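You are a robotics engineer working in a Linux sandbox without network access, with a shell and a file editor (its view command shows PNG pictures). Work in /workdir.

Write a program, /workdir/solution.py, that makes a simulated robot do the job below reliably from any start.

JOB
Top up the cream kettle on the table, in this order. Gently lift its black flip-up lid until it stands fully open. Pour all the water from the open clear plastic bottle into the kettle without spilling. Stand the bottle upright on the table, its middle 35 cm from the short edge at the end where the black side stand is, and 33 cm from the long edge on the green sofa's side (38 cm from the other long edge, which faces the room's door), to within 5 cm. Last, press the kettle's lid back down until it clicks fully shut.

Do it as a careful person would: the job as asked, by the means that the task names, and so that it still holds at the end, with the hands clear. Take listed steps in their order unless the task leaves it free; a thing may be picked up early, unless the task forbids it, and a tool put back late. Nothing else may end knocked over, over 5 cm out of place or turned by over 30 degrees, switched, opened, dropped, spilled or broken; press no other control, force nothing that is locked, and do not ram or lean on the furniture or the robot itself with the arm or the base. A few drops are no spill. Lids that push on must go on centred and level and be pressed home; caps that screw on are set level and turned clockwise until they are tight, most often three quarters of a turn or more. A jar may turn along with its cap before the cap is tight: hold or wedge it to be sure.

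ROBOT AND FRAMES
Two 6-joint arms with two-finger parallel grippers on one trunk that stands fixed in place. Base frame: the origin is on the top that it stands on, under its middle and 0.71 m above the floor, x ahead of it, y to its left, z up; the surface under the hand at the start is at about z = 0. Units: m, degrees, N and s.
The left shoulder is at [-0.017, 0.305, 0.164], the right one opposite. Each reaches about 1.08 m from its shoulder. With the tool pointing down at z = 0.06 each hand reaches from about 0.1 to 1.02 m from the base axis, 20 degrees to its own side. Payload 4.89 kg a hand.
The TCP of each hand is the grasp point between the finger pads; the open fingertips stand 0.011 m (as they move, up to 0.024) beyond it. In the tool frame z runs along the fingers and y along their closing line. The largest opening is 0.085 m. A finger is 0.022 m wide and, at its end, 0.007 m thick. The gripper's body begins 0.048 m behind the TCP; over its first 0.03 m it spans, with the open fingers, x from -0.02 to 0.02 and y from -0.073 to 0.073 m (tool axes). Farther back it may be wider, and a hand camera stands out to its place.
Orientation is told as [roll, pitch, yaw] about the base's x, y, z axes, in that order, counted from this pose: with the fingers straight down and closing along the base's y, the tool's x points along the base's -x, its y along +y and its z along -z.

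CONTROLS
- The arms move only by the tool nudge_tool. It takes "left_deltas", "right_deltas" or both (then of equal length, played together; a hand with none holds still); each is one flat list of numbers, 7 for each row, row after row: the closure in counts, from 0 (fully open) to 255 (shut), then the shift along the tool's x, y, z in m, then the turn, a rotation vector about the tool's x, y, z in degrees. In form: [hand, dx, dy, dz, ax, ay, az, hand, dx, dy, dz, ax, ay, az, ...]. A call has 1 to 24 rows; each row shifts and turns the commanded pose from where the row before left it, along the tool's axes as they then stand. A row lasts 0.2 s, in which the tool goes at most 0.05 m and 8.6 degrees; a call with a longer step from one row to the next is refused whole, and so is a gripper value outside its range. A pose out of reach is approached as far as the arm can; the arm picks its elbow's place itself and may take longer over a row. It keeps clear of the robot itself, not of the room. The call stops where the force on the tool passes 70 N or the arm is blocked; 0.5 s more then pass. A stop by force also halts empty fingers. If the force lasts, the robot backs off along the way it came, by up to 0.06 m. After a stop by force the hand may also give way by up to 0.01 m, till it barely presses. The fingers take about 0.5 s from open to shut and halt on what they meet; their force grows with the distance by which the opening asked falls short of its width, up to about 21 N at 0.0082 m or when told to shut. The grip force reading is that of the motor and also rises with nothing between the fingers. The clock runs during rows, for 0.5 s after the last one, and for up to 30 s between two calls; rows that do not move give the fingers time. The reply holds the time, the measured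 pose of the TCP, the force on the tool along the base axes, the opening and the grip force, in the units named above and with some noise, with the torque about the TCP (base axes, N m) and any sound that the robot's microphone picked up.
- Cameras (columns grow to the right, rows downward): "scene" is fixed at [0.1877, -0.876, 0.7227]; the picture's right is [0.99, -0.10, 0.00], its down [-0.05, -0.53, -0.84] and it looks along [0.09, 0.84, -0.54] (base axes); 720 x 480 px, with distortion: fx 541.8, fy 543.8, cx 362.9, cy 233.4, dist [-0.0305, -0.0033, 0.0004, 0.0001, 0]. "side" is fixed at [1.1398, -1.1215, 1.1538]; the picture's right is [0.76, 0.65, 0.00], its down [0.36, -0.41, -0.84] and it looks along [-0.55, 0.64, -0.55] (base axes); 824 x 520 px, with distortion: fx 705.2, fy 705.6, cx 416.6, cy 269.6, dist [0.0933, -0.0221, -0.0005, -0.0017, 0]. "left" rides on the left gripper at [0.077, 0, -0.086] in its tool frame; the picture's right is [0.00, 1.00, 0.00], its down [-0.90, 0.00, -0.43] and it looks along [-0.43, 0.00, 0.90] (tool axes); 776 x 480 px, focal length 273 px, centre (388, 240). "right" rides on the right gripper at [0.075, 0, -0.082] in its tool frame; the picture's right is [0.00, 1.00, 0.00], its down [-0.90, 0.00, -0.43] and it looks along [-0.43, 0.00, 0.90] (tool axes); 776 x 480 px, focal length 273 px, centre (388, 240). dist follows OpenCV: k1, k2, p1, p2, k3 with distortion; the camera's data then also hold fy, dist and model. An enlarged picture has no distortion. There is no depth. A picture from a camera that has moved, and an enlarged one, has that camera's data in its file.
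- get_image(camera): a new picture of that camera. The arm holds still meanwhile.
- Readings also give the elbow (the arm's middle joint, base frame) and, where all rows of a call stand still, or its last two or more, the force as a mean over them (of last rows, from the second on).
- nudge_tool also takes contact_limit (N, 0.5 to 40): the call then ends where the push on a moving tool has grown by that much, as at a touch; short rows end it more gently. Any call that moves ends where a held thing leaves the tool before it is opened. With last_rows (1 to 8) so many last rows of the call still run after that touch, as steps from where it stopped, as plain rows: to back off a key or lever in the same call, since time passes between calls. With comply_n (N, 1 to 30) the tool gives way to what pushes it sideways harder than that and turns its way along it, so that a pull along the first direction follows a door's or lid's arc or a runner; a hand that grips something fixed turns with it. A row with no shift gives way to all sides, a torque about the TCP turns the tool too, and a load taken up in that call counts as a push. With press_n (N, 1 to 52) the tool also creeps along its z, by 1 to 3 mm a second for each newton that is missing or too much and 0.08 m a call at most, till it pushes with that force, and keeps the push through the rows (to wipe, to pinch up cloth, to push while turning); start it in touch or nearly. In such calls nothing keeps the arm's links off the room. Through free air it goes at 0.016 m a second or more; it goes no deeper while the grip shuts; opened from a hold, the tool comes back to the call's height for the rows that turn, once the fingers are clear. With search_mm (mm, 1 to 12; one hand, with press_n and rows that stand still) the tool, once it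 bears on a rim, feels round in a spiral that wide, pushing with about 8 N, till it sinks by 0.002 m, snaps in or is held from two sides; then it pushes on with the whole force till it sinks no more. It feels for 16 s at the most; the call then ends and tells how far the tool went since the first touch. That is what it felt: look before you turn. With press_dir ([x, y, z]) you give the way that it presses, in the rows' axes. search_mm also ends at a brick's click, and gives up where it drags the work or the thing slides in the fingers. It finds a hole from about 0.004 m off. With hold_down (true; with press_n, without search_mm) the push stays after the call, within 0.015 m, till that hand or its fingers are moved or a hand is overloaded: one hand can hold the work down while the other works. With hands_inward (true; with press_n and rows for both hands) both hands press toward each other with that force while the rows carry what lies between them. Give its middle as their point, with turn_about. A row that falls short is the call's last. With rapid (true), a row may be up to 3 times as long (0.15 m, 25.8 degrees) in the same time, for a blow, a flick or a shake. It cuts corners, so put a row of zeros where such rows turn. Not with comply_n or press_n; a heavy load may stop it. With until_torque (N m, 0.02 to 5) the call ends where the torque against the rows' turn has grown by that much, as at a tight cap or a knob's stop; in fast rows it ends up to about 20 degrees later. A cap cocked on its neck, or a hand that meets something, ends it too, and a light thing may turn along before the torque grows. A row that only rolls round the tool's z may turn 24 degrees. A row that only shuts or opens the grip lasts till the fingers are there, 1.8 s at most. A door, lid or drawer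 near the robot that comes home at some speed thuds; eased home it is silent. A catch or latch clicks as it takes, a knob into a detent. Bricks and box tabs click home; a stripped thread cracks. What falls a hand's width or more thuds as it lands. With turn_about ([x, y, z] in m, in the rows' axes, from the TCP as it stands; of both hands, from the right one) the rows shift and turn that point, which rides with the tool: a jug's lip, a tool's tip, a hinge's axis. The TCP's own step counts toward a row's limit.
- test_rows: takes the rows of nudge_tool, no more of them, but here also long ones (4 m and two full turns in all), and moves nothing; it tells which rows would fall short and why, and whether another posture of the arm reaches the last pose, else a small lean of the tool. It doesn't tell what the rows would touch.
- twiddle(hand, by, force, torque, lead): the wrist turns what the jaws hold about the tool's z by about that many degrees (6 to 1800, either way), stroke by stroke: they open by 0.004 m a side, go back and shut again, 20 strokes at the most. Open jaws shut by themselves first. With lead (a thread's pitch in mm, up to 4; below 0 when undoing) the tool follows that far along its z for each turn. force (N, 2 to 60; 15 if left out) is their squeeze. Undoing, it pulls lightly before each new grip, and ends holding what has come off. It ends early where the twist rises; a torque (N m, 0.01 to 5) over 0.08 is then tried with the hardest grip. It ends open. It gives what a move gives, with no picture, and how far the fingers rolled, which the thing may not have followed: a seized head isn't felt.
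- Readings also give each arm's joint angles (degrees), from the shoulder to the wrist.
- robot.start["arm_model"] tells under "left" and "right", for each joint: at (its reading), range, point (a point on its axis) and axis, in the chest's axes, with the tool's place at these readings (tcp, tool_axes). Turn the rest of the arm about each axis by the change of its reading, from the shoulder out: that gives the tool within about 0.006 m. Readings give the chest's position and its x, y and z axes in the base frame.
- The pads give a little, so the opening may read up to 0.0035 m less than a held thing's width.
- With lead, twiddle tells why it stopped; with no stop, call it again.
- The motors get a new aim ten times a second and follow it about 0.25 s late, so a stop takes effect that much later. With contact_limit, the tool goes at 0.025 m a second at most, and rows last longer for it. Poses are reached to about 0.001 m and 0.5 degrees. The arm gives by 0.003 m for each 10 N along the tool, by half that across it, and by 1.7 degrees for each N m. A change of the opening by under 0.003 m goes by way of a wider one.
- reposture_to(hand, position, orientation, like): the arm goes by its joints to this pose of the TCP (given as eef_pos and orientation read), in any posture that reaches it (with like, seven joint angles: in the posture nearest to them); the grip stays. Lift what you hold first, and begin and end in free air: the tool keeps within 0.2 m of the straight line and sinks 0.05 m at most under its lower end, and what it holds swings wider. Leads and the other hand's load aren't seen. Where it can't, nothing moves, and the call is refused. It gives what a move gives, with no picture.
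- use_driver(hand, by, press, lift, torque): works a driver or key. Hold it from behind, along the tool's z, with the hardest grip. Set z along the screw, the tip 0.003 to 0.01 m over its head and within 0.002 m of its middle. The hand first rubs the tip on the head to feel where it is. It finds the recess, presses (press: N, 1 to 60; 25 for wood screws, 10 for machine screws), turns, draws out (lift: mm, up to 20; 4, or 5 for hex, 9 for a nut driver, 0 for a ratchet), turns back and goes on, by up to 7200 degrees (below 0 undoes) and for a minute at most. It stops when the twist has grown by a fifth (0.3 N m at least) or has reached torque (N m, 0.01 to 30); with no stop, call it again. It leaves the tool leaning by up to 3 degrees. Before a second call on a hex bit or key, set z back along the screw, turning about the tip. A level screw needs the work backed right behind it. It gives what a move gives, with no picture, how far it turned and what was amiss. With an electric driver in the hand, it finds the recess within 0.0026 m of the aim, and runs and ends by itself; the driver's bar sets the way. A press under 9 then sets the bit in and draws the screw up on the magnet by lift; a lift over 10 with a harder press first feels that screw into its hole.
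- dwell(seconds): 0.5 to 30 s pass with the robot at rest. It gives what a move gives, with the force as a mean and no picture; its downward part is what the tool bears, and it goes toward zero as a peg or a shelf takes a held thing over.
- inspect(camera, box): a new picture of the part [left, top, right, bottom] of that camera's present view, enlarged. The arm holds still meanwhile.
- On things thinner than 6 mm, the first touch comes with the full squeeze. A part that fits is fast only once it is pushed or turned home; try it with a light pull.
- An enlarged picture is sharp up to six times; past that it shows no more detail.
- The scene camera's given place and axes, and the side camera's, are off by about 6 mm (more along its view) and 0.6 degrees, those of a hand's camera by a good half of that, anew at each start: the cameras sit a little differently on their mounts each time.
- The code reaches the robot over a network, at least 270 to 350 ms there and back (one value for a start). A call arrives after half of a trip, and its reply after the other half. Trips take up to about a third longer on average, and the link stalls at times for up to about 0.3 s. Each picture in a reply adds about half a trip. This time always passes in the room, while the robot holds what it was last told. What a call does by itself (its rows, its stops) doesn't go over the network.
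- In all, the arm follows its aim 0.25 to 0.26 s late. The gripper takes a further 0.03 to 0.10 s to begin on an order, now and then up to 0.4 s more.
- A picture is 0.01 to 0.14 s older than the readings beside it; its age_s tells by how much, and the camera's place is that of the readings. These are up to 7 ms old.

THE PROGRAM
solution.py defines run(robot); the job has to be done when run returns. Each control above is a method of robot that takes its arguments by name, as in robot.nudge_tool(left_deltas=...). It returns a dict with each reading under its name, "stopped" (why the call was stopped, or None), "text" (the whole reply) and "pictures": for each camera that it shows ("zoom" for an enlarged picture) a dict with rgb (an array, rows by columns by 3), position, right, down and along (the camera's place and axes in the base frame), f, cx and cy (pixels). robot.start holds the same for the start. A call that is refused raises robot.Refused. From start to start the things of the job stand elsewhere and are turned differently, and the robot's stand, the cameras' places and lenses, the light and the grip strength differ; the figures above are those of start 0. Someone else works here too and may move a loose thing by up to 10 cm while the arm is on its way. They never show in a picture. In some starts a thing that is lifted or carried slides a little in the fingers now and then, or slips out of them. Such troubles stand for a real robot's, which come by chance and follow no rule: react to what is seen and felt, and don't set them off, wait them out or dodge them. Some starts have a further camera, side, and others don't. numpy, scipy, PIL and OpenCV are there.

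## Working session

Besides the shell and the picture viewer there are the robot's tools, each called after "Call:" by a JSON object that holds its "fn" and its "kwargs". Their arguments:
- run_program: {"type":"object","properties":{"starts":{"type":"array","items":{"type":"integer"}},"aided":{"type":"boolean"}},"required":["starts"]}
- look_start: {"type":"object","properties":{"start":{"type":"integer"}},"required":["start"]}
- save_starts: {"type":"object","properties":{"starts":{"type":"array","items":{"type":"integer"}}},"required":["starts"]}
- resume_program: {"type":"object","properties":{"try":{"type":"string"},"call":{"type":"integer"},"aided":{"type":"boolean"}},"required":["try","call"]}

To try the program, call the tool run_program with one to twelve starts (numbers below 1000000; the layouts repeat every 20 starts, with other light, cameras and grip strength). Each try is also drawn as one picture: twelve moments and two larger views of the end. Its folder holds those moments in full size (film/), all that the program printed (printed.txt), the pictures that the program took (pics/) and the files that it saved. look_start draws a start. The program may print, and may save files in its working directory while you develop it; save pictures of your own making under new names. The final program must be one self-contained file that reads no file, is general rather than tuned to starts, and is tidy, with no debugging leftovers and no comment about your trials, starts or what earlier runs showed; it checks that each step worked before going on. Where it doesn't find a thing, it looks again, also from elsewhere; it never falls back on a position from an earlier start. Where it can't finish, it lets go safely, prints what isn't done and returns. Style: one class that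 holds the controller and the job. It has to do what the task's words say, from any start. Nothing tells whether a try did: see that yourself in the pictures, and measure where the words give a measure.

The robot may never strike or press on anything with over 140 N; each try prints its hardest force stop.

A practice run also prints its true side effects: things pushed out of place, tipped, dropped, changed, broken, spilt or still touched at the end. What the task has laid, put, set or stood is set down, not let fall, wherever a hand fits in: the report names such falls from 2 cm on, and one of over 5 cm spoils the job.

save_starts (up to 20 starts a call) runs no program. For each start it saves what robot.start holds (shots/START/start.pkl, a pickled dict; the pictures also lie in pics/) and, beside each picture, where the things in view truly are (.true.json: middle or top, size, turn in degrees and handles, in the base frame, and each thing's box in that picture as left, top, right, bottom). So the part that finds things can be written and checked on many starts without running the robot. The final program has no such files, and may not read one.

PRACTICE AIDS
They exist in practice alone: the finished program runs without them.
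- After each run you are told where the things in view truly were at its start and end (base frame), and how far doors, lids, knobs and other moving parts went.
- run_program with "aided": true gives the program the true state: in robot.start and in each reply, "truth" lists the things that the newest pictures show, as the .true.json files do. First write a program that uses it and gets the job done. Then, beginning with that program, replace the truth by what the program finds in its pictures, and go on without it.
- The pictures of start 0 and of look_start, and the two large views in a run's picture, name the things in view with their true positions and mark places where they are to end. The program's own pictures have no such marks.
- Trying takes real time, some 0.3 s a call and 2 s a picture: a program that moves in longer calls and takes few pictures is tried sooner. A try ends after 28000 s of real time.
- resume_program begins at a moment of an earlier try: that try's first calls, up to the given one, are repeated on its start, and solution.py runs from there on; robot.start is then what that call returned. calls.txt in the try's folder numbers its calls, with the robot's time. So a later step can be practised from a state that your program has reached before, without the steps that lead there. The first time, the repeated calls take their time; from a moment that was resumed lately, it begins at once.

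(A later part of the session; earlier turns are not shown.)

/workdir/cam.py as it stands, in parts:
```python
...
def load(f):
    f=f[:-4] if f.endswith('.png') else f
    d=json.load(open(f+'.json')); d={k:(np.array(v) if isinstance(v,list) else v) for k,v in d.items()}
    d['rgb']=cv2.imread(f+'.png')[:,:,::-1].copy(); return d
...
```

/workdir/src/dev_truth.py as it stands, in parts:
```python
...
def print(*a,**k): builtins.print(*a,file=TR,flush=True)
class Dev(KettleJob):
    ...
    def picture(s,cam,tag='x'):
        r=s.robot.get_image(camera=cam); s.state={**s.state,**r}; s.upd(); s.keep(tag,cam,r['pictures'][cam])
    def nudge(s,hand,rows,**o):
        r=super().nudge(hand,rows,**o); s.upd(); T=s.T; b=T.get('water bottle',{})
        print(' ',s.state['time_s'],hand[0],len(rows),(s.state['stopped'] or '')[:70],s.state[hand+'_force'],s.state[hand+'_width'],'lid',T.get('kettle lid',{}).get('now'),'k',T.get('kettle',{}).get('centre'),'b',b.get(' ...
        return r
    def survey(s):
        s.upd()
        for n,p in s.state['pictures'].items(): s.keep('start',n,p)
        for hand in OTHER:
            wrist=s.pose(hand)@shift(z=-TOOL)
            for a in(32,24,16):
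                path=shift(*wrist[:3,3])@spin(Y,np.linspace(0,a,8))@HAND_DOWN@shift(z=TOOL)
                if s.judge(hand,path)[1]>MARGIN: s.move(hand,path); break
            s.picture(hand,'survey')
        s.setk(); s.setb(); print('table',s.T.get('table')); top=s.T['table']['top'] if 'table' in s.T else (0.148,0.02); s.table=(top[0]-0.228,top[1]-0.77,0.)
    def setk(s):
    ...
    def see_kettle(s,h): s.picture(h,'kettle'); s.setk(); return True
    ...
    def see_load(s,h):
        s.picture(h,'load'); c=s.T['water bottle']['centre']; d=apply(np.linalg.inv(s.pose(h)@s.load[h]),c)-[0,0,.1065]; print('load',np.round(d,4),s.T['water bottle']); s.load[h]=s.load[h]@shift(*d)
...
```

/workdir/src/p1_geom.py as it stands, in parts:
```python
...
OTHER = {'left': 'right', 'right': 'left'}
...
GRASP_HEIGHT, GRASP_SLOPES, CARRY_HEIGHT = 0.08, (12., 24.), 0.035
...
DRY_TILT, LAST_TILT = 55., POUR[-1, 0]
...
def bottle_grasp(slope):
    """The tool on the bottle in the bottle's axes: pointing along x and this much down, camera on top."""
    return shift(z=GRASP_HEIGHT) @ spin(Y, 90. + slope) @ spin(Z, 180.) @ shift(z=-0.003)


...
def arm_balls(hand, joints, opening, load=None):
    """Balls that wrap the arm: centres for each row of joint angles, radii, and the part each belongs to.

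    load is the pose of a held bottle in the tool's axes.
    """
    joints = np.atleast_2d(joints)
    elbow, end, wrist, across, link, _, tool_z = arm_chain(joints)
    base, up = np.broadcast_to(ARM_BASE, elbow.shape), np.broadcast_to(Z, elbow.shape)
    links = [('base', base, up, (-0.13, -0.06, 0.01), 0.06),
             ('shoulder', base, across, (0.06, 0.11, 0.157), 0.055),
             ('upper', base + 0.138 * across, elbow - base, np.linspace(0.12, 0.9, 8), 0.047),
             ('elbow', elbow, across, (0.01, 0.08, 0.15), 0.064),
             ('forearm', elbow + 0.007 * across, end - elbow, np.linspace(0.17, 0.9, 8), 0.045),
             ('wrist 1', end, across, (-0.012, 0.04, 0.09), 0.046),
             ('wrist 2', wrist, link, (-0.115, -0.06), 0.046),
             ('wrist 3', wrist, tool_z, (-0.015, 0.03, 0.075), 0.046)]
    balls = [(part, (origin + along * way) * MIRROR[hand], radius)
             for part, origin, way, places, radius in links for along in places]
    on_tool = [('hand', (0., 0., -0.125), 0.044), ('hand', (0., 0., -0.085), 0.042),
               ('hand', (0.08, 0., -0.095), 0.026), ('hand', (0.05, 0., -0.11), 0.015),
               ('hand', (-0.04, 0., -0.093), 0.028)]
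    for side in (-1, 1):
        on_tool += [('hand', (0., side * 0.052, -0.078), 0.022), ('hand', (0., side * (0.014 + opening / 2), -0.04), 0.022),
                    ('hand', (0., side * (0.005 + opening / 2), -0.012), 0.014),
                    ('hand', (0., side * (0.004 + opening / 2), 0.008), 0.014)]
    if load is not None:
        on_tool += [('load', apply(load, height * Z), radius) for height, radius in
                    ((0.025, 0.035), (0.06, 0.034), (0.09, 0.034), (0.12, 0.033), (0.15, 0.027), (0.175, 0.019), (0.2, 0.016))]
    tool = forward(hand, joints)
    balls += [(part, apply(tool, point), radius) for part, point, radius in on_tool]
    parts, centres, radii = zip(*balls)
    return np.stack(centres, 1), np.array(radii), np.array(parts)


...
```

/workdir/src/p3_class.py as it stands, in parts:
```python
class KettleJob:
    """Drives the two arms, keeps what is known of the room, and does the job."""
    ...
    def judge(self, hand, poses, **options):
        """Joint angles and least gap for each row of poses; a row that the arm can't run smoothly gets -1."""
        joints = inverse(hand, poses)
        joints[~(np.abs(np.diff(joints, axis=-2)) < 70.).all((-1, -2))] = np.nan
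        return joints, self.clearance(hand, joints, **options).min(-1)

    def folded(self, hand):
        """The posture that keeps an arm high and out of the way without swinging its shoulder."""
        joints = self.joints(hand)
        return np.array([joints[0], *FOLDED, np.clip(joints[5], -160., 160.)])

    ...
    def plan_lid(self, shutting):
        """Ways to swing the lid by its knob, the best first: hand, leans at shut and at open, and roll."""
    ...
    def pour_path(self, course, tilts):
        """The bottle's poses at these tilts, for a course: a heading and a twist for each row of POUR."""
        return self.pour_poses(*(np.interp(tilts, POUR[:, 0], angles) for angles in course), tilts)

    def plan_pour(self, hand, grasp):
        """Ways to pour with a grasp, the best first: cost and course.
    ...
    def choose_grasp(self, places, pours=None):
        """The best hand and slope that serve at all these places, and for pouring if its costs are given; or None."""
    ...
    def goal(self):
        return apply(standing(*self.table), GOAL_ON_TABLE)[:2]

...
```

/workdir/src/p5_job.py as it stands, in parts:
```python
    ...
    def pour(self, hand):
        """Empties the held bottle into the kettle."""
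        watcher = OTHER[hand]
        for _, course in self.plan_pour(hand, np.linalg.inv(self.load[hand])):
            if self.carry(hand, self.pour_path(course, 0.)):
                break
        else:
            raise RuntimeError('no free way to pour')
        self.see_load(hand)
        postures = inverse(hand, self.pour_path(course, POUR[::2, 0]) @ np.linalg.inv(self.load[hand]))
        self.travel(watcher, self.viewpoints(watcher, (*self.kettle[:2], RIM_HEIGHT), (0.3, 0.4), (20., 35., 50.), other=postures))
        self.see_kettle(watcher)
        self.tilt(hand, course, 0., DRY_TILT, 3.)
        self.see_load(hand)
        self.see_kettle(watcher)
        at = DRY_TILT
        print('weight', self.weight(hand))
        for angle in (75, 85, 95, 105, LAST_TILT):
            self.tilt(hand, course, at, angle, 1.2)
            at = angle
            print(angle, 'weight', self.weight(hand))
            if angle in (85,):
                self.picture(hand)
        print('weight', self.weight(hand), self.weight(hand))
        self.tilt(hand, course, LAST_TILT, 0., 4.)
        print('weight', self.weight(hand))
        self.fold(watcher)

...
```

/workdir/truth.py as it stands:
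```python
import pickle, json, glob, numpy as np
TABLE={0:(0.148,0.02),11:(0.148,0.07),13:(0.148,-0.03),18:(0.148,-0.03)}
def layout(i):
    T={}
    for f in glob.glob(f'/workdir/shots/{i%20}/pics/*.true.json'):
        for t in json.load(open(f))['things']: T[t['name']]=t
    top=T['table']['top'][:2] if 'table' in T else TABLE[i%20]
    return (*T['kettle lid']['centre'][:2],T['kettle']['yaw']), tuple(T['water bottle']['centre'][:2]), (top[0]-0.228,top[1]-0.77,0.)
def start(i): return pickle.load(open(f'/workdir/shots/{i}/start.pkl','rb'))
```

View /workdir/runs/005_start4/film/06_109s.png

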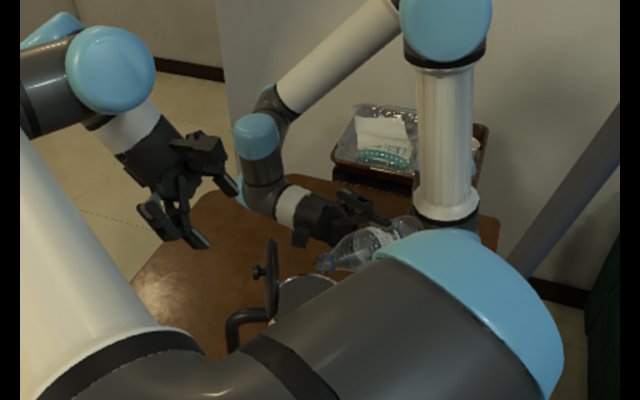

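```bash
cd /workdir && cat why.py; head -c 1500 runs/005_start4/calls.txt; python3 -c "
import pickle
L=pickle.load(open('runs/005_start4/log.pkl','rb'))
for e in L: print(e['tag'],e['cam'],e['state']['time_s'],e['state']['left_joint angles'],e['state']['right_joint angles'])
"
```

```text
def why(j,hand,poses,load=None,opening=0.064,touch=()):
    Q=inverse(hand,poses)
    if np.isnan(Q).any(): return 'ik%d'%np.flatnonzero(np.isnan(Q[:,0]))[0]
    if np.abs(np.diff(Q,axis=0)).max()>70: return 'jump'
    c,r,p=arm_balls(hand,Q,opening,load); best=(9,)
    for n,cs in j.obstacles().items():
        if n=='bottle' and load is not None: continue
        for k,cy in enumerate(cs):
            d=cylinder_distance(c,*cy)-r; d[:,p=='base']=1
            if n in touch: d[:,p=='hand']=1
            a,b=np.unravel_index(d.argmin(),d.shape); best=min(best,(d[a,b],f'{p[b][:2]}{b}/{n[0]}{k}@{a}'))
    g=j.clearance(hand,Q,load=load,other=j.folded(OTHER[hand]),opening=opening,touch=touch).min()
    if g>0.01: return 'OK%d'%(g*1000)
    return (best[1] if best[0]<g+1e-4 else 'self')+':%d'%(g*1000)
1 2.7 s nudge_tool
2 3.1 s get_image
3 5.9 s nudge_tool
4 6.2 s get_image
5 9.2 s nudge_tool
6 12.2 s nudge_tool
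7 12.5 s get_image
8 15.2 s nudge_tool
9 15.6 s get_image
10 18.0 s nudge_tool
11 19.7 s nudge_tool
12 21.3 s nudge_tool
13 23.4 s nudge_tool
14 25.8 s nudge_tool
15 28.5 s nudge_tool
16 31.1 s nudge_tool
17 33.8 s nudge_tool
18 36.2 s nudge_tool
19 38.3 s nudge_tool
20 40.6 s nudge_tool
21 43.0 s nudge_tool
22 43.4 s get_image
23 51.8 s nudge_tool
24 57.1 s nudge_tool
25 57.4 s get_image
26 60.3 s nudge_tool
27 60.7 s get_image
28 63.5 s nudge_tool
29 63.8 s get_image
30 66.7 s nudge_tool
31 68.4 s nudge_tool
32 70.2 s dwell
33 71.9 s nudge_tool
34 73.5 s nudge_tool
35 76.0 s nudge_tool
36 76.3 s get_image
37 85.2 s nudge_tool
38 85.5 s get_image
39 89.9 s nudge_tool
40 90.2 s get_image
41 95.7 s nudge_tool
42 96.0 s get_image
43 96.5 s get_image
44 99.1 s dwell
45 102.8 s nudge_tool
46 106.4 s nudge_tool
47 108.8 s dwell
48 113.0 s nudge_tool
49 115.4 s dwell
50 115.7 s get_image
51 119.4 s nudge_tool
52 121.7 s dwell
53 125.2 s nudge_tool
54 127.5 s dwell
55 131.9 s nudge_tool
56 134.3 s dwell
57 136.6 s dwell
58 139.0 s dwell
59 143.8 s nudge_tool
60 148.7 s nudge_tool
61 151.0 s dwell
62 154.9 s nudge_tool
63 158.0 s nudge_tool
64 158.3 s get_image
65 160.8 s nudge_tool
66 164.4 s nudge_tool
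67 165.9 s nudge_tool
68 167.5 s nudge_tool
69 169.2 s nudge_tool
70 172.4 s nudge_tool
71 172.8 s get_image
72 178.3 s nudge_tool
73 182.2 s nudge_tool
74 182.6 s get_imastart scene 0.0 [28.0, -6.8, 0.0, 81.7, 74.9, 90.0, 28.0] [11.6, -9.3, 0.0, 80.4, 71.0, 90.0, 11.6]
start right 0.0 [28.0, -6.8, 0.0, 81.7, 74.9, 90.0, 28.0] [11.6, -9.3, 0.0, 80.4, 71.0, 90.0, 11.6]
start left 0.0 [28.0, -6.8, 0.0, 81.7, 74.9, 90.0, 28.0] [11.6, -9.3, 0.0, 80.4, 71.0, 90.0, 11.6]
start side 0.0 [28.0, -6.8, 0.0, 81.7, 74.9, 90.0, 28.0] [11.6, -9.3, 0.0, 80.4, 71.0, 90.0, 11.6]
survey left 2.7 [27.9, -3.3, 0.0, 71.3, 39.4, 75.5, 24.3] [11.6, -9.3, 0.0, 80.3, 71.1, 90.0, 11.6]
survey right 5.9 [27.9, -3.2, 0.0, 71.3, 39.3, 75.5, 24.3] [11.5, -4.6, 0.0, 67.9, 32.0, 84.0, 9.9]
kettle left 12.2 [57.4, -6.8, 0.0, 99.2, 92.3, 89.8, 84.3] [11.4, -15.1, 0.0, 48.0, 33.0, 89.8, 9.8]
kettle left 15.2 [57.4, -5.9, 0.0, 106.3, 100.3, 90.2, 84.3] [11.4, -15.1, 0.0, 48.0, 33.0, 89.9, 9.8]
kettle left 43.0 [20.4, 2.0, 0.0, 91.8, 59.8, 58.1, 37.5] [11.4, -15.1, 0.0, 48.0, 33.0, 89.9, 9.8]
bottle right 57.1 [20.5, -15.1, 0.0, 48.3, 33.0, 90.1, 37.7] [13.8, 42.6, 0.0, 44.0, 46.6, 65.7, 2.6]
bottle right 60.3 [20.5, -15.1, 0.0, 48.3, 33.0, 90.1, 37.7] [13.1, 58.3, 0.0, 52.0, 34.9, 55.2, 8.7]
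bottle right 63.5 [20.5, -15.1, 0.0, 48.3, 33.0, 90.1, 37.7] [15.8, 52.8, 0.0, 64.6, 42.9, 52.6, 9.4]
load right 76.0 [20.5, -15.1, 0.0, 48.3, 33.0, 90.1, 37.7] [18.9, 46.5, 0.0, 73.4, 45.4, 49.7, 10.1]
load right 85.2 [20.5, -15.1, 0.0, 48.3, 33.0, 90.1, 37.7] [13.9, 0.3, 0.0, 128.1, 52.2, 61.7, 6.7]
kettle left 89.9 [29.7, 2.7, 0.0, 83.8, 64.6, 67.4, 24.3] [13.9, 0.3, 0.0, 128.1, 52.1, 61.7, 6.7]
load right 95.7 [29.7, 2.5, 0.0, 83.9, 64.7, 67.4, 24.3] [16.8, 13.7, 0.0, 123.3, 41.3, 62.0, 50.0]
kettle left 95.7 [29.7, 2.5, 0.0, 83.9, 64.7, 67.4, 24.3] [16.8, 13.7, 0.0, 123.3, 41.3, 62.0, 50.0]
x right 115.4 [29.7, 2.5, 0.0, 83.9, 64.7, 67.4, 24.3] [11.0, 1.9, 0.0, 127.0, 40.1, 60.5, 84.8]
load right 158.0 [29.4, -15.0, 0.0, 47.9, 32.8, 90.1, 23.8] [10.9, 24.4, 0.0, 112.8, 59.1, 79.3, 2.4]
bottle right 172.4 [29.4, -15.0, 0.0, 47.9, 32.8, 90.1, 23.8] [8.9, 35.9, 0.0, 94.2, 52.3, 81.2, 1.9]
kettle left 182.2 [19.6, 2.7, 0.0, 88.9, 57.2, 59.0, 36.8] [8.6, -14.9, 0.0, 48.2, 33.3, 90.1, 1.6]
kettle left 185.2 [23.2, 0.4, 0.0, 97.6, 65.5, 57.0, 40.4] [8.6, -14.9, 0.0, 48.2, 33.3, 90.1, 1.6]
kettle left 225.3 [57.4, -6.7, 0.0, 99.1, 92.3, 90.1, 84.5] [8.6, -14.9, 0.0, 48.2, 33.3, 90.1, 1.6]
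```

```bash
cd /workdir
cat > logs.py <<'E'
import pickle, glob, cv2, numpy as np
def entries(pattern='runs/*/log.pkl',tags=None):
    for f in sorted(glob.glob('/workdir/'+pattern)):
        for k,e in enumerate(pickle.load(open(f,'rb'))):
            if tags and e['tag'] not in tags: continue
            e['pic']['rgb']=cv2.imdecode(e['pic']['png'],1); e['id']=f.split('/')[-2].replace('_start','s')+f'#{k}'; e['run']=f.split('/')[-2]
            yield e
def sheet(out,ims,cols,w,names=None,gamma=0.75):
    h=int(w*ims[0].shape[0]/ims[0].shape[1]); R=[]
    for i,im in enumerate(ims):
        k=min(w/im.shape[1],h/im.shape[0]); im=cv2.resize(im[:,:,::-1],None,fx=k,fy=k,interpolation=cv2.INTER_AREA if k<1 else cv2.INTER_CUBIC)
        im=(255*(im/255.)**gamma).astype(np.uint8); c=np.zeros((h,w,3),np.uint8); c[:im.shape[0],:im.shape[1]]=im[:h,:w]
        if names: cv2.putText(c,names[i],(4,14),0,0.45,(0,255,255),1)
        R.append(c)
    while len(R)%cols: R.append(np.zeros((h,w,3),np.uint8))
    cv2.imwrite('/workdir/v/'+out,np.vstack([np.hstack(R[i:i+cols]) for i in range(0,len(R),cols)]))
E
python3 -c "
from logs import *
E=[e for e in entries('runs/005_start3/log.pkl')]
sheet('a.jpg',[e['pic']['rgb'] for e in E],4,490,[e['id']+e['tag']+e['cam'] for e in E])
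"
```

```text
(no output)
```

View /workdir/v/a.jpg

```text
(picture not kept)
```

```bash
cd /workdir && cat t.py; python3 - <<'E'
import re
s=open('src/p1_geom.py').read()
s=s.replace("""[('base', base, up, (-0.13, -0.06, 0.01), 0.06),
             ('shoulder', base, across, (0.06, 0.11, 0.157), 0.055),
             ('upper', base + 0.138 * across, elbow - base, np.linspace(0.12, 0.9, 8), 0.047),""","""[('base', base, up, (-0.14, -0.09, -0.04, 0.015), 0.065),
             ('shoulder', base, across, (0.07, 0.115, 0.157), 0.061),
             ('upper', base + 0.138 * across, elbow - base, np.linspace(0.09, 0.9, 10), 0.054),""")
s=s.replace("((0.025, 0.035), (0.06, 0.034), (0.09, 0.034), (0.12, 0.033), (0.15, 0.027), (0.175, 0.019), (0.2, 0.016))","((0.018, 0.037), (0.052, 0.036), (0.086, 0.036), (0.12, 0.035), (0.15, 0.028), (0.175, 0.02), (0.2, 0.017))")
open('src/p1_geom.py','w').write(s)
E
cat > plan_all.py <<'E'
import sys,time,types,numpy as np
from truth import *
exec(open('src/p1_geom.py').read()+open('src/p3_class.py').read()); exec(open('why.py').read())
for i in map(int,sys.argv[1:]):
    t=time.time(); j=KettleJob(types.SimpleNamespace(start=start(i))); k,b,T=layout(i); j.kettle,j.bottle,j.table=np.array(k),np.array(b),T
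    lid=j.plan_lid(False); j.lid=82.
    P={(h,s):w[0] for h in OTHER for s in GRASP_SLOPES if (w:=j.plan_pour(h,bottle_grasp(s)))}
    way=j.choose_grasp([j.bottle,j.goal()],{k:v[0] for k,v in P.items()})
    g=None
    if way: g=j.judge(way[0],j.pour_path(P[way][1],np.linspace(0,122,42))@bottle_grasp(way[1]),load=np.linalg.inv(bottle_grasp(way[1])),other=j.folded(OTHER[way[0]]),opening=.064)[1]
    print(i,np.round(k,2),'lid',len(lid),lid[:1],{f'{h[0]}{s:.0f}':round(v[0]) for (h,s),v in P.items()},way,g and round(g,3),round(time.time()-t,1),flush=True)
E
(python3 plan_all.py 0 1 2 3 4 5 6 7 8 9 > /tmp/a.txt & python3 plan_all.py 10 11 12 13 14 15 16 17 18 19 > /tmp/b.txt; wait); cat /tmp/a.txt /tmp/b.txt
```

```text
import time, types
from truth import *
exec(open('solution.py').read())
for i in range(20):
    j=KettleJob(types.SimpleNamespace(start=start(i))); j.kettle,j.bottle,j.table=layout(i); t=time.time(); j.lid=82
    W={(hand, slope): j.plan_pour(hand, bottle_grasp(slope)) for hand in OTHER for slope in GRASP_SLOPES}
    pours={k:v[0][0] for k,v in W.items() if v}
    w=j.choose_grasp([j.bottle,j.goal()],pours) or j.choose_grasp([j.bottle],pours)
    print(i,{k[0][0]+str(int(k[1])):int(v) for k,v in pours.items()},w,round(time.time()-t,1),w and W[w][0][1][:,[0,3,-1]].tolist())
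0 [ 1.7e-01  2.0e-02 -5.8e+01] lid 18 [('left', (0.0, 45.0), 0.0)] {'l12': 6, 'l24': 9, 'r12': 10, 'r24': 13} ('right', 12.0) 0.016 3.9
1 [ 0.26 -0.07 42.  ] lid 16 [('left', (0.0, 45.0), 0.0)] {'l12': 35, 'l24': 34, 'r12': 6, 'r24': 8} ('right', 12.0) 0.02 4.1
2 [ 0.12  0.12 23.  ] lid 24 [('left', (0.0, 45.0), 180.0)] {'l12': 29, 'l24': 27, 'r12': 46, 'r24': 54} ('right', 12.0) 0.012 3.1
3 [ 0.18 -0.19 69.  ] lid 20 [('left', (0.0, 45.0), 180.0)] {'l12': 50, 'l24': 46, 'r12': 6, 'r24': 16} ('right', 12.0) 0.019 3.0
4 [ 2.0e-01 -2.0e-02  2.7e+01] lid 23 [('left', (0.0, 45.0), 0.0)] {'l12': 49, 'l24': 34, 'r12': 20, 'r24': 20} ('right', 12.0) 0.013 3.8
5 [ 2.20e-01 -1.20e-01  1.24e+02] lid 18 [('left', (0.0, 45.0), 180.0)] {'l12': 17, 'l24': 15, 'r12': 7, 'r24': 8} ('right', 12.0) 0.02 3.5
6 [ 0.19 -0.16 20.  ] lid 12 [('right', (0.0, 45.0), 0.0)] {'l12': 54, 'l24': 54, 'r12': 7, 'r24': 11} ('right', 24.0) 0.017 4.2
7 [ 0.18 -0.16 95.  ] lid 20 [('left', (0.0, 45.0), 180.0)] {'l12': 34, 'l24': 41, 'r12': 6, 'r24': 10} ('right', 24.0) 0.017 4.3
8 [   0.26   -0.18 -176.  ] lid 12 [('right', (0.0, 45.0), 180.0)] {'l12': 6, 'l24': 7, 'r12': 6, 'r24': 8} ('right', 12.0) 0.022 3.2
9 [  0.23  -0.05 -24.  ] lid 24 [('left', (0.0, 45.0), 0.0)] {'l12': 5, 'l24': 10, 'r12': 7, 'r24': 9} ('right', 12.0) 0.019 3.4
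10 [2.2e-01 5.0e-02 5.5e+01] lid 16 [('left', (0.0, 45.0), 0.0)] {'l12': 8, 'l24': 9, 'r12': 6, 'r24': 9} ('right', 12.0) 0.02 4.1
11 [  0.2    0.03 -26.  ] lid 22 [('left', (0.0, 45.0), 0.0)] {'l12': 28, 'l24': 30, 'r12': 7, 'r24': 14} ('right', 12.0) 0.021 3.9
12 [  0.26   0.26 -74.  ] lid 16 [('left', (0.0, 45.0), 180.0)] {'l12': 6, 'l24': 10, 'r12': 58, 'r24': 54} ('right', 24.0) 0.018 3.6
13 [ 1.50e-01 -1.00e-02 -1.44e+02] lid 18 [('right', (0.0, 45.0), 180.0)] {'l12': 6, 'l24': 7, 'r12': 6, 'r24': 8} ('right', 12.0) 0.022 4.4
14 [4.4e-01 7.0e-02 9.7e+01] lid 18 [('left', (0.0, 45.0), 180.0)] {'l12': 6, 'l24': 7, 'r12': 6, 'r24': 7} ('right', 12.0) 0.022 4.3
15 [ 2.00e-01 -1.70e-01  1.75e+02] lid 12 [('right', (0.0, 45.0), 180.0)] {'l12': 6, 'l24': 7, 'r12': 6, 'r24': 8} ('left', 24.0) 0.022 3.6
16 [ 3.20e-01 -6.00e-02 -1.43e+02] lid 12 [('right', (0.0, 45.0), 180.0)] {'l12': 5, 'l24': 7, 'r12': 6, 'r24': 8} ('right', 12.0) 0.022 3.4
17 [ 2.5e-01 -3.0e-02 -1.0e+02] lid 16 [('right', (0.0, 45.0), 180.0)] {'l12': 7, 'l24': 7, 'r12': 6, 'r24': 8} ('right', 12.0) 0.022 4.3
18 [ 3.00e-01 -3.00e-02 -1.35e+02] lid 14 [('right', (0.0, 45.0), 180.0)] {'l12': 5, 'l24': 7, 'r12': 6, 'r24': 8} ('right', 12.0) 0.019 4.5
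19 [ 0.27 -0.09 61.  ] lid 18 [('left', (0.0, 45.0), 0.0)] {'l12': 40, 'l24': 39, 'r12': 5, 'r24': 8} ('right', 12.0) 0.019 3.3
```

```bash
cd /workdir && python3 - <<'E'
s=open('src/p5_job.py').read()
s=s.replace("""            if angle in (85,):
                self.picture(hand)""","""            if angle in (85, LAST_TILT):
                self.see_load(hand)
                self.see_kettle(watcher)""")
open('src/p5_job.py','w').write(s)
s=open('src/dev_truth.py').read()
s=s.replace("(s.state['stopped'] or '')[:70]","(s.state['stopped'] or '')[:200]")
s=s.replace("s.table=(top[0]","s.picture('scene','survey'); s.table=(top[0]")
open('src/dev_truth.py','w').write(s)
E
cat src/p1_geom.py src/p3_class.py src/p5_job.py src/dev_truth.py > solution.py
```

```text
(no output)
```

Call:
{"fn": "run_program", "kwargs": {"starts": [27,28,29,30,31,32,33,34,35,36,37,38], "aided": true}}

```text
start 27: the program ran to its end; ended at 213 s after 96 calls; force stops 0; side effects: none; picture: runs/006_start27/film.png
truly, at the start (base frame, m): kettle lid middle [0.175, -0.157, 0.199], turned to -0.0 degrees (shut 0.0, open 82.0); water bottle middle [0.435, -0.074, 0.107], turned -20.0 degrees; kettle middle [0.173, -0.129, 0.098], turned 95.0 degrees; table top [0.149, 0.02, 0.0], turned 90.0 degrees
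truly, at the end (base frame, m): kettle lid middle [0.175, -0.157, 0.199], turned to -0.0 degrees (shut 0.0, open 82.0); water bottle middle [0.252, -0.399, 0.107], turned 55.0 degrees; kettle middle [0.173, -0.129, 0.098], turned 95.0 degrees; table top [0.149, 0.02, 0.0], turned 90.0 degrees
truly, parts that move: kettle lid turns from 0 (shut) to 82 (open) degrees: -0 at the start, -0 to 82 on the way, -0 at the end; kettle switch turns from 0 (shut) to 14 (open) degrees: -0 at the start, -0 to -0 on the way, 0 at the end

start 28: the program ran to its end; ended at 457 s after 56 calls; force stops 0; side effects: none; picture: runs/006_start28/film.png
truly, at the start (base frame, m): kettle lid middle [0.26, -0.175, 0.199], turned to -0.0 degrees (shut 0.0, open 82.0); water bottle middle [0.457, -0.457, 0.107], turned -39.0 degrees; kettle middle [0.232, -0.176, 0.098], turned -176.0 degrees; table top [0.149, -0.03, 0.0], turned 90.0 degrees
truly, at the end (base frame, m): kettle lid middle [0.259, -0.175, 0.199], turned to -0.0 degrees (shut 0.0, open 82.0); water bottle middle [0.457, -0.457, 0.107], turned -39.0 degrees; kettle middle [0.231, -0.176, 0.098], turned -176.0 degrees; table top [0.149, -0.03, 0.0], turned 90.0 degrees
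truly, parts that move: kettle lid turns from 0 (shut) to 82 (open) degrees: -0 at the start, -0 to 82 on the way, -0 at the end; kettle switch turns from 0 (shut) to 14 (open) degrees: -0 at the start, -0 to -0 on the way, 0 at the end

start 29: the program ran to its end; ended at 236 s after 98 calls; force stops 0; side effects: none; picture: runs/006_start29/film.png
truly, at the start (base frame, m): kettle lid middle [0.226, -0.046, 0.199], turned to -0.0 degrees (shut 0.0, open 82.0); water bottle middle [0.493, -0.141, 0.107], turned -168.0 degrees; kettle middle [0.252, -0.058, 0.098], turned -24.0 degrees
truly, at the end (base frame, m): kettle lid middle [0.227, -0.046, 0.199], turned to -0.0 degrees (shut 0.0, open 82.0); water bottle middle [0.251, -0.399, 0.107], turned -145.0 degrees; kettle middle [0.252, -0.057, 0.098], turned -24.0 degrees; table top [0.149, -0.03, 0.0], turned 90.0 degrees
truly, parts that move: kettle lid turns from 0 (shut) to 82 (open) degrees: -0 at the start, -0 to 81.8 on the way, -0 at the end; kettle switch turns from 0 (shut) to 14 (open) degrees: -0 at the start, -0 to -0 on the way, 0 at the end

start 30: the program ran to its end; ended at 217 s after 97 calls; force stops 0; side effects: none; picture: runs/006_start30/film.png
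truly, at the start (base frame, m): kettle lid middle [0.224, 0.05, 0.199], turned to -0.0 degrees (shut 0.0, open 82.0); water bottle middle [0.475, -0.174, 0.107], turned -88.0 degrees; kettle middle [0.24, 0.073, 0.098], turned 55.0 degrees; table top [0.149, 0.07, 0.0], turned 90.0 degrees; kettle switch middle [0.333, 0.036, 0.022], turned to -0.0 degrees (shut 0.0, open 14.0)
truly, at the end (base frame, m): kettle lid middle [0.224, 0.05, 0.199], turned to -0.0 degrees (shut 0.0, open 82.0); water bottle middle [0.248, -0.349, 0.107], turned -75.0 degrees; kettle middle [0.24, 0.072, 0.098], turned 55.0 degrees; table top [0.149, 0.07, 0.0], turned 90.0 degrees
truly, parts that move: kettle lid turns from 0 (shut) to 82 (open) degrees: -0 at the start, -0 to 82 on the way, -0 at the end; kettle switch turns from 0 (shut) to 14 (open) degrees: -0 at the start, -0 to -0 on the way, 0 at the end

start 31: the program ran to its end; ended at 244 s after 101 calls; force stops 0; side effects: none; picture: runs/006_start31/film.png
truly, at the start (base frame, m): kettle lid middle [0.204, 0.031, 0.199], turned to -0.0 degrees (shut 0.0, open 82.0); water bottle middle [0.499, -0.125, 0.107], turned 99.0 degrees; kettle middle [0.229, 0.018, 0.098], turned -26.0 degrees
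truly, at the end (base frame, m): kettle lid middle [0.205, 0.031, 0.199], turned to -0.0 degrees (shut 0.0, open 82.0); water bottle middle [0.25, -0.4, 0.107], turned 135.0 degrees; kettle middle [0.229, 0.018, 0.098], turned -26.0 degrees
truly, parts that move: kettle lid turns from 0 (shut) to 82 (open) degrees: -0 at the start, -0 to 82 on the way, -0 at the end; kettle switch turns from 0 (shut) to 14 (open) degrees: -0 at the start, -0 to -0 on the way, 0 at the end

start 32: the program ran to its end; ended at 234 s after 98 calls; force stops 0; side effects: none; picture: runs/006_start32/film.png
truly, at the start (base frame, m): kettle lid middle [0.255, 0.259, 0.199], turned to -0.0 degrees (shut 0.0, open 82.0); water bottle middle [0.506, -0.598, 0.107], turned -138.0 degrees; kettle middle [0.262, 0.232, 0.098], turned -74.0 degrees; table top [0.148, -0.08, 0.0], turned 90.0 degrees
truly, at the end (base frame, m): kettle lid middle [0.255, 0.259, 0.199], turned to -0.0 degrees (shut 0.0, open 82.0); water bottle middle [0.251, -0.5, 0.107], turned -135.0 degrees; kettle middle [0.262, 0.232, 0.098], turned -74.0 degrees; table top [0.148, -0.08, 0.0], turned 90.0 degrees
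truly, parts that move: kettle lid turns from 0 (shut) to 82 (open) degrees: -0 at the start, -0 to 82 on the way, -0 at the end; kettle switch turns from 0 (shut) to 14 (open) degrees: 0 at the start, 0 to 0 on the way, 0 at the end

start 33: the program ran to its end; ended at 230 s after 96 calls; force stops 0; side effects: none; picture: runs/006_start33/film.png
truly, at the start (base frame, m): kettle lid middle [0.149, -0.01, 0.199], turned to -0.0 degrees (shut 0.0, open 82.0); water bottle middle [0.526, -0.409, 0.107], turned 151.0 degrees; kettle middle [0.126, -0.026, 0.098], turned -144.0 degrees
truly, at the end (base frame, m): kettle lid middle [0.149, -0.011, 0.199], turned to -0.0 degrees (shut 0.0, open 82.0); water bottle middle [0.25, -0.4, 0.107], turned -170.0 degrees; kettle middle [0.126, -0.027, 0.098], turned -144.0 degrees
truly, parts that move: kettle lid turns from 0 (shut) to 82 (open) degrees: -0 at the start, -0 to 82 on the way, -0 at the end; kettle switch turns from 0 (shut) to 14 (open) degrees: 0 at the start, 0 to 0 on the way, 0 at the end

start 34: the program ran to its end; ended at 226 s after 97 calls; force stops 0; side effects: none; picture: runs/006_start34/film.png
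truly, at the start (base frame, m): kettle lid middle [0.44, 0.066, 0.199], turned to -0.0 degrees (shut 0.0, open 82.0); water bottle middle [0.519, -0.288, 0.107], turned 170.0 degrees; kettle middle [0.437, 0.094, 0.098], turned 97.0 degrees; table top [0.149, -0.03, 0.0], turned 90.0 degrees; kettle switch middle [0.529, 0.13, 0.022], turned to 0.0 degrees (shut 0.0, open 14.0)
truly, at the end (base frame, m): kettle lid middle [0.44, 0.066, 0.199], turned to -0.0 degrees (shut 0.0, open 82.0); water bottle middle [0.253, -0.45, 0.107], turned -165.0 degrees; kettle middle [0.437, 0.094, 0.098], turned 97.0 degrees; table top [0.149, -0.03, 0.0], turned 90.0 degrees
truly, parts that move: kettle lid turns from 0 (shut) to 82 (open) degrees: -0 at the start, -0 to 82 on the way, -0 at the end; kettle switch turns from 0 (shut) to 14 (open) degrees: 0 at the start, 0 to 0 on the way, 0 at the end

start 35: the program ran to its end; ended at 235 s after 99 calls; force stops 0; side effects: none; picture: runs/006_start35/film.png
truly, at the start (base frame, m): kettle lid middle [0.2, -0.173, 0.199], turned to -0.0 degrees (shut 0.0, open 82.0); water bottle middle [0.443, -0.082, 0.107], turned -122.0 degrees; kettle middle [0.172, -0.17, 0.098], turned 175.0 degrees; table top [0.148, 0.07, 0.0], turned 90.0 degrees
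truly, at the end (base frame, m): kettle lid middle [0.199, -0.173, 0.199], turned to -0.0 degrees (shut 0.0, open 82.0); water bottle middle [0.25, -0.351, 0.107], turned -129.0 degrees; kettle middle [0.171, -0.17, 0.098], turned 175.0 degrees; table top [0.148, 0.07, 0.0], turned 90.0 degrees
truly, parts that move: kettle lid turns from 0 (shut) to 82 (open) degrees: -0 at the start, -0 to 82 on the way, -0 at the end; kettle switch turns from 0 (shut) to 14 (open) degrees: -0 at the start, -0 to -0 on the way, 0 at the end

start 36: the program ran to its end; ended at 217 s after 95 calls; force stops 0; side effects: none; picture: runs/006_start36/film.png
truly, at the start (base frame, m): kettle lid middle [0.318, -0.057, 0.199], turned to -0.0 degrees (shut 0.0, open 82.0); water bottle middle [0.301, -0.334, 0.107], turned 19.0 degrees; kettle middle [0.295, -0.074, 0.098], turned -143.0 degrees; table top [0.148, 0.02, 0.0], turned 90.0 degrees
truly, at the end (base frame, m): kettle lid middle [0.318, -0.057, 0.199], turned to -0.0 degrees (shut 0.0, open 82.0); water bottle middle [0.25, -0.4, 0.107], turned 19.0 degrees; kettle middle [0.295, -0.074, 0.098], turned -143.0 degrees; table top [0.148, 0.02, 0.0], turned 90.0 degrees
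truly, parts that move: kettle lid turns from 0 (shut) to 82 (open) degrees: -0 at the start, -0 to 82 on the way, -0 at the end; kettle switch turns from 0 (shut) to 14 (open) degrees: -0 at the start, -0 to -0 on the way, 0 at the end

start 37: the program ran to its end; ended at 254 s after 100 calls; force stops 0; side effects: none; picture: runs/006_start37/film.png
truly, at the start (base frame, m): kettle lid middle [0.254, -0.032, 0.199], turned to -0.0 degrees (shut 0.0, open 82.0); water bottle middle [0.574, -0.089, 0.107], turned 170.0 degrees; kettle middle [0.248, -0.06, 0.098], turned -100.0 degrees; table top [0.148, 0.02, 0.0], turned 90.0 degrees
truly, at the end (base frame, m): kettle lid middle [0.254, -0.033, 0.199], turned to -0.0 degrees (shut 0.0, open 82.0); water bottle middle [0.251, -0.401, 0.107], turned -144.0 degrees; kettle middle [0.248, -0.06, 0.098], turned -100.0 degrees; table top [0.148, 0.02, 0.0], turned 90.0 degrees
truly, parts that move: kettle lid turns from 0 (shut) to 82 (open) degrees: -0 at the start, -0 to 82 on the way, -0 at the end; kettle switch turns from 0 (shut) to 14 (open) degrees: -0 at the start, -0 to -0 on the way, 0 at the end

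start 38: the program ran to its end; ended at 215 s after 96 calls; force stops 0; side effects: none; picture: runs/006_start38/film.png
truly, at the start (base frame, m): kettle lid middle [0.305, -0.032, 0.199], turned to -0.0 degrees (shut 0.0, open 82.0); water bottle middle [0.599, -0.204, 0.107], turned 0.0 degrees; kettle middle [0.285, -0.051, 0.098], turned -135.0 degrees; table top [0.149, 0.02, 0.0], turned 90.0 degrees
truly, at the end (base frame, m): kettle lid middle [0.304, -0.032, 0.199], turned to -0.0 degrees (shut 0.0, open 82.0); water bottle middle [0.247, -0.4, 0.107], turned 45.0 degrees; kettle middle [0.284, -0.051, 0.098], turned -135.0 degrees; table top [0.149, 0.02, 0.0], turned 90.0 degrees
truly, parts that move: kettle lid turns from 0 (shut) to 82 (open) degrees: -0 at the start, -0 to 82 on the way, -0 at the end; kettle switch turns from 0 (shut) to 14 (open) degrees: -0 at the start, -0 to -0 on the way, 0 at the end
```

```bash
cd /workdir; cut -c1-200 runs/006_start28/trace.txt | tail -32; for i in 27 29 30 31 32 33 34 35 36 37 38; do echo == $i; grep -E "weight" runs/006_start$i/trace.txt | awk '{printf "%s:%.2f ", $1, $NF}'; echo; grep -E "^load" runs/006_start$i/trace.txt | sed -E "s/\{.*'tilt': ([0-9]+).*/t\1/" | tr '\n' ' '; echo; grep -oE "\['.*" runs/006_start$i/trace.txt; done
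```

```text
  29.6 r 9  [-0.2, 0.0, -0.5] 0.0235 lid 36.7 k [0.232, -0.176, 0.098] b [0.457, -0.457, 0.107] 0  
  32.2 r 9  [0.1, 0.9, -0.6] 0.0235 lid 50.1 k [0.232, -0.176, 0.098] b [0.457, -0.457, 0.107] 0  
  34.8 r 9  [0.6, -2.3, 0.8] 0.0235 lid 64.4 k [0.232, -0.176, 0.098] b [0.457, -0.457, 0.107] 0  
  37.2 r 8  [0.8, 2.3, -1.0] 0.0235 lid 75.9 k [0.232, -0.176, 0.098] b [0.457, -0.457, 0.107] 0  
  39.4 r 6  [4.0, -1.0, 3.8] 0.0235 lid 82.0 k [0.231, -0.176, 0.098] b [0.457, -0.457, 0.107] 0  
  41.6 r 3  [0.2, 0.3, -0.3] 0.0852 lid 81.9 k [0.232, -0.176, 0.098] b [0.457, -0.457, 0.107] 0  
  44.1 r 8  [-0.3, 0.8, -0.6] 0.0852 lid 81.9 k [0.232, -0.176, 0.098] b [0.457, -0.457, 0.107] 0  
pours {('left', 12.0): np.float64(5.53024709450743), ('left', 24.0): np.float64(6.982967653127734), ('right', 12.0): np.float64(6.270606408901645), ('right', 24.0): np.float64(8.162970544520244)} ('ri
pours {('left', 12.0): np.float64(5.53024709450743), ('left', 24.0): np.float64(6.982967653127734), ('right', 12.0): np.float64(6.270606408901645), ('right', 24.0): np.float64(8.162970544520244)} ('ri
pours {('left', 12.0): np.float64(5.53024709450743), ('left', 24.0): np.float64(6.982967653127734), ('right', 12.0): np.float64(6.270606408901645), ('right', 24.0): np.float64(8.162970544520244)} ('ri
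pours {('left', 12.0): np.float64(5.53024709450743), ('left', 24.0): np.float64(6.982967653127734), ('right', 12.0): np.float64(6.270606408901645), ('right', 24.0): np.float64(8.162970544520244)} ('ri
pours {('left', 12.0): np.float64(5.53024709450743), ('left', 24.0): np.float64(6.982967653127734), ('right', 12.0): np.float64(6.270606408901645), ('right', 24.0): np.float64(8.162970544520244)} ('ri
pours {('left', 12.0): np.float64(5.53024709450743), ('left', 24.0): np.float64(6.982967653127734), ('right', 12.0): np.float64(6.270606408901645), ('right', 24.0): np.float64(8.162970544520244)} ('ri
  411.2 r 4  [0.2, 0.0, 0.5] 0.0852 lid 81.9 k [0.232, -0.176, 0.098] b [0.457, -0.457, 0.107] 0  
  414.1 r 8  [0.3, -0.3, 0.9] 0.0852 lid 81.9 k [0.232, -0.176, 0.098] b [0.457, -0.457, 0.107] 0  
  416.6 r 6  [-1.0, -0.2, -0.5] 0.0505 lid 81.9 k [0.232, -0.176, 0.098] b [0.457, -0.457, 0.107] 0  
  418.2 r 4  [-0.4, 0.1, 0.3] 0.0505 lid 81.9 k [0.232, -0.176, 0.098] b [0.457, -0.457, 0.107] 0  
  419.8 r 3  [0.2, -0.9, 0.4] 0.0236 lid 81.6 k [0.231, -0.176, 0.098] b [0.457, -0.457, 0.107] 0  
  422.6 r 9  [-0.8, -0.6, -1.1] 0.0236 lid 67.2 k [0.231, -0.176, 0.098] b [0.457, -0.457, 0.107] 0  
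  425.2 r 9  [-0.5, -1.5, 0.3] 0.0236 lid 53.2 k [0.231, -0.176, 0.098] b [0.457, -0.457, 0.107] 0  
  427.8 r 9  [-1.2, -1.0, -0.1] 0.0236 lid 39.5 k [0.231, -0.176, 0.098] b [0.457, -0.457, 0.107] 0  
  430.5 r 9  [-3.3, 2.8, 0.4] 0.0236 lid 25.1 k [0.231, -0.176, 0.098] b [0.457, -0.457, 0.107] 0  
  432.9 r 8  [-2.2, -3.5, -0.2] 0.0236 lid 11.3 k [0.231, -0.176, 0.098] b [0.457, -0.457, 0.107] 0  
  435.0 r 6  [-0.3, 0.1, -0.4] 0.0236 lid 3.2 k [0.231, -0.176, 0.098] b [0.457, -0.457, 0.107] 0  
  436.8 r 5  [-5.6, 0.6, 5.3] 0.0236 lid -0.0 k [0.231, -0.176, 0.098] b [0.457, -0.457, 0.107] 0  ['heard: click']
  438.8 r 3  [-0.2, -0.3, 0.1] 0.0499 lid -0.0 k [0.231, -0.176, 0.098] b [0.457, -0.457, 0.107] 0  
  440.8 r 6  [0.1, -0.7, -0.4] 0.0499 lid -0.0 k [0.231, -0.176, 0.098] b [0.457, -0.457, 0.107] 0  
  442.6 r 3  [0.3, 0.0, 0.5] 0.0 lid -0.0 k [0.231, -0.176, 0.098] b [0.457, -0.457, 0.107] 0  
  447.9 r 23 stopped in row 22 (right hand): the force on the tool changed by as much as was asked; the commanded pose now lies on the row's line, as far along as the tool got [0.1, 0.4, 0.5] 0.0 lid 
  450.5 r 9  [-1.0, -1.0, -0.1] 0.0 lid -0.0 k [0.231, -0.176, 0.098] b [0.457, -0.457, 0.107] 0  
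  452.6 r 3  [-0.1, 0.7, -0.6] 0.0853 lid -0.0 k [0.231, -0.176, 0.098] b [0.457, -0.457, 0.107] 0  
  456.7 r 14  [-0.3, 0.2, 0.1] 0.0853 lid -0.0 k [0.231, -0.176, 0.098] b [0.457, -0.457, 0.107] 0  
== 27
weight:1.70 75:1.50 85:1.51 95:1.27 105:0.45 122.0:0.31 weight:0.19 weight:0.32 
load [0.0005 0.0003 0.    ] t1 load [-0.0002 -0.0011  0.    ] t1 load [-0.0004  0.001   0.0003] t55 load [ 0.0009 -0.0008  0.0002] t85 load [ 0.0002  0.0004 -0.0002] t122 load [-0.     -0.0001 -0.0006] t0 
['heard: click']
== 29
weight:1.26 75:1.23 85:1.20 95:1.10 105:0.11 122.0:0.17 weight:-0.05 weight:0.18 
load [ 0.0004  0.0003 -0.002 ] t1 load [-0.0005 -0.0002 -0.0001] t1 load [0.0001 0.0003 0.0004] t55 load [ 0.     -0.0002  0.0005] t85 load [ 0.     -0.0005 -0.0001] t123 load [ 0.0003 -0.0001 -0.0006] t0 
['heard: click']
== 30
weight:1.39 75:1.73 85:1.68 95:1.24 105:0.62 122.0:0.43 weight:0.31 weight:0.51 
load [-0.001  -0.0002  0.0009] t0 load [ 0.0004 -0.0001 -0.0003] t1 load [-0.0021  0.     -0.0026] t55 load [-0.      0.0008 -0.0004] t85 load [ 0.0001 -0.0007  0.0002] t122 load [ 0.0001  0.0003 -0.0003] t2 
['heard: click']
== 31
weight:1.26 75:1.41 85:1.22 95:0.98 105:0.42 122.0:0.11 weight:-0.05 weight:0.07 
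load [ 0.0024 -0.0001 -0.0013] t0 load [-0.0023  0.0002  0.    ] t1 load [-0.0002  0.0004 -0.0001] t54 load [ 0.0002 -0.0007 -0.0002] t85 load [-0.0004 -0.0005 -0.0001] t122 load [-0.0057  0.0006 -0.0022] t1 
['heard: click']
== 32
weight:1.36 75:1.54 85:1.21 95:1.35 105:0.49 122.0:0.27 weight:0.42 weight:0.36 
load [ 0.0003 -0.0001 -0.0009] t1 load [-0.0043  0.0004 -0.0085] t3 load [ 0.0001 -0.0006  0.0002] t52 load [-0.0007 -0.      0.0005] t83 load [0.0015 0.0006 0.0015] t123 load [-0.0023 -0.0006 -0.0016] t1 
['heard: click']
== 33
weight:1.28 75:1.37 85:1.42 95:1.17 105:0.35 122.0:0.18 weight:0.14 weight:0.31 
load [-0.0003  0.0001  0.0005] t1 load [ 0.0001  0.0001 -0.001 ] t1 load [-0.0008 -0.0005 -0.0001] t55 load [ 0.0002  0.0005 -0.0005] t85 load [0.0008 0.0002 0.0004] t123 load [-0.001  -0.0004  0.0001] t0 
['heard: click']
== 34
weight:1.48 75:1.41 85:1.36 95:1.19 105:0.50 122.0:0.21 weight:0.17 weight:0.39 
load [0.0008 0.0001 0.0002] t1 load [-0.0002  0.0006 -0.0001] t0 load [ 0.0003 -0.0008 -0.    ] t55 load [-0.0005 -0.0001 -0.0002] t85 load [0.0003 0.0005 0.0006] t122 load [-0.0029 -0.0002 -0.0012] t1 
['heard: click']
== 35
weight:1.60 75:1.46 85:1.41 95:1.34 105:0.57 122.0:0.42 weight:0.41 weight:0.39 
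load [-0.0011  0.0005 -0.0005] t0 load [-0.     -0.0002 -0.0003] t0 load [ 0.0009 -0.0005  0.0005] t55 load [-0.0006  0.0007  0.0001] t85 load [-0.0003 -0.0005 -0.0003] t122 load [-0.0003 -0.0002  0.0002] t0 
['head pan, tilt: [5.5, 61.0]']
['head pan, tilt: [5.5, 61.0]']
['head pan, tilt: [5.5, 61.0]']
['head pan, tilt: [5.5, 61.0]']
['head pan, tilt: [5.5, 61.0]']
['head pan, tilt: [5.5, 61.0]']
['head pan, tilt: [5.5, 61.0]']
['head pan, tilt: [5.5, 61.0]']
['head pan, tilt: [5.5, 61.0]']
['head pan, tilt: [5.5, 61.0]']
['head pan, tilt: [5.5, 61.0]']
['head pan, tilt: [5.5, 61.0]']
['head pan, tilt: [5.5, 61.0]']
['head pan, tilt: [5.5, 61.0]']
['head pan, tilt: [5.5, 61.0]']
['head pan, tilt: [5.5, 61.0]']
['head pan, tilt: [5.5, 61.0]']
['head pan, tilt: [5.5, 61.0]']
['head pan, tilt: [5.5, 61.0]']
['head pan, tilt: [5.5, 61.0]']
['head pan, tilt: [5.5, 61.0]']
['head pan, tilt: [5.5, 61.0]']
['head pan, tilt: [5.5, 61.0]']
['head pan, tilt: [5.5, 61.0]']
['head pan, tilt: [5.5, 61.0]']
['head pan, tilt: [5.5, 61.0]']
['head pan, tilt: [5.5, 61.0]']
['head pan, tilt: [5.5, 61.0]']
['head pan, tilt: [5.5, 61.0]']
['head pan, tilt: [5.5, 61.0]']
['head pan, tilt: [5.5, 61.0]']
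['head pan, tilt: [5.5, 61.0]']
['head pan, tilt: [5.5, 61.0]']
['head pan, tilt: [5.5, 61.0]']
['head pan, tilt: [5.5, 61.0]']
['head pan, tilt: [5.5, 61.0]']
['head pan, tilt: [5.5, 61.0]']
['head pan, tilt: [5.5, 61.0]']
['head pan, tilt: [5.5, 61.0]']
['head pan, tilt: [5.5, 61.0]']
['head pan, tilt: [5.5, 61.0]']
['head pan, tilt: [5.5, 61.0]']
['head pan, tilt: [5.5, 61.0]']
['head pan, tilt: [5.5, 61.0]']
['head pan, tilt: [5.5, 61.0]']
['head pan, tilt: [5.5, 61.0]']
['head pan, tilt: [5.5, 61.0]']
['head pan, tilt: [5.5, 61.0]']
['head pan, tilt: [5.5, 61.0]']
['head pan, tilt: [5.5, 61.0]']
['head pan, tilt: [5.5, 61.0]']
['head pan, tilt: [5.5, 61.0]']
['head pan, tilt: [5.5, 61.0]']
['head pan, tilt: [5.5, 61.0]']
['head pan, tilt: [5.5, 61.0]']
['head pan, tilt: [5.5, 61.0]']
['head pan, tilt: [5.5, 61.0]']
['head pan, tilt: [5.5, 61.0]', 'heard: click']
['head pan, tilt: [5.5, 61.0]']
['head pan, tilt: [5.5, 61.0]']
['head pan, tilt: [5.5, 61.0]']
['head pan, tilt: [5.5, 61.0]']
['head pan, tilt: [5.5, 61.0]']
['head pan, tilt: [5.5, 61.0]']
['head pan, tilt: [5.5, 61.0]']
['head pan, tilt: [5.5, 61.0]']
== 36
weight:1.73 75:1.63 85:1.53 95:1.30 105:0.73 122.0:0.55 weight:0.68 weight:0.42 
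load [ 0.0008 -0.0005 -0.0017] t1 load [-0.0006  0.0004  0.0004] t1 load [ 0.0005  0.0003 -0.0006] t55 load [-0.0004 -0.0002  0.0004] t85 load [ 0.001  -0.0002 -0.0001] t122 load [-0.0003  0.0006  0.    ] t0 
['heard: click']
== 37
weight:1.09 75:1.30 85:1.50 95:1.07 105:0.32 122.0:0.07 weight:0.06 weight:0.30 
load [ 0.002   0.0005 -0.0002] t0 load [-0.0001 -0.0003 -0.0002] t0 load [0.0003 0.     0.0011] t55 load [ 0.0002 -0.0001 -0.0003] t85 load [-0.0006  0.0001  0.0001] t122 load [ 0.0002 -0.0008 -0.0002] t0 
['heard: click']
== 38
weight:1.27 75:1.08 85:1.06 95:1.05 105:0.31 122.0:0.25 weight:0.08 weight:0.05 
load [-0.0038  0.001  -0.0099] t6 load [-0.0006 -0.0007  0.0008] t6 load [ 0.      0.0002 -0.0001] t54 load [ 0.0003 -0.0005  0.0001] t84 load [ 0.0009 -0.      0.0023] t122 load [ 0.      0.0001 -0.0003] t2 
['heard: click']
```

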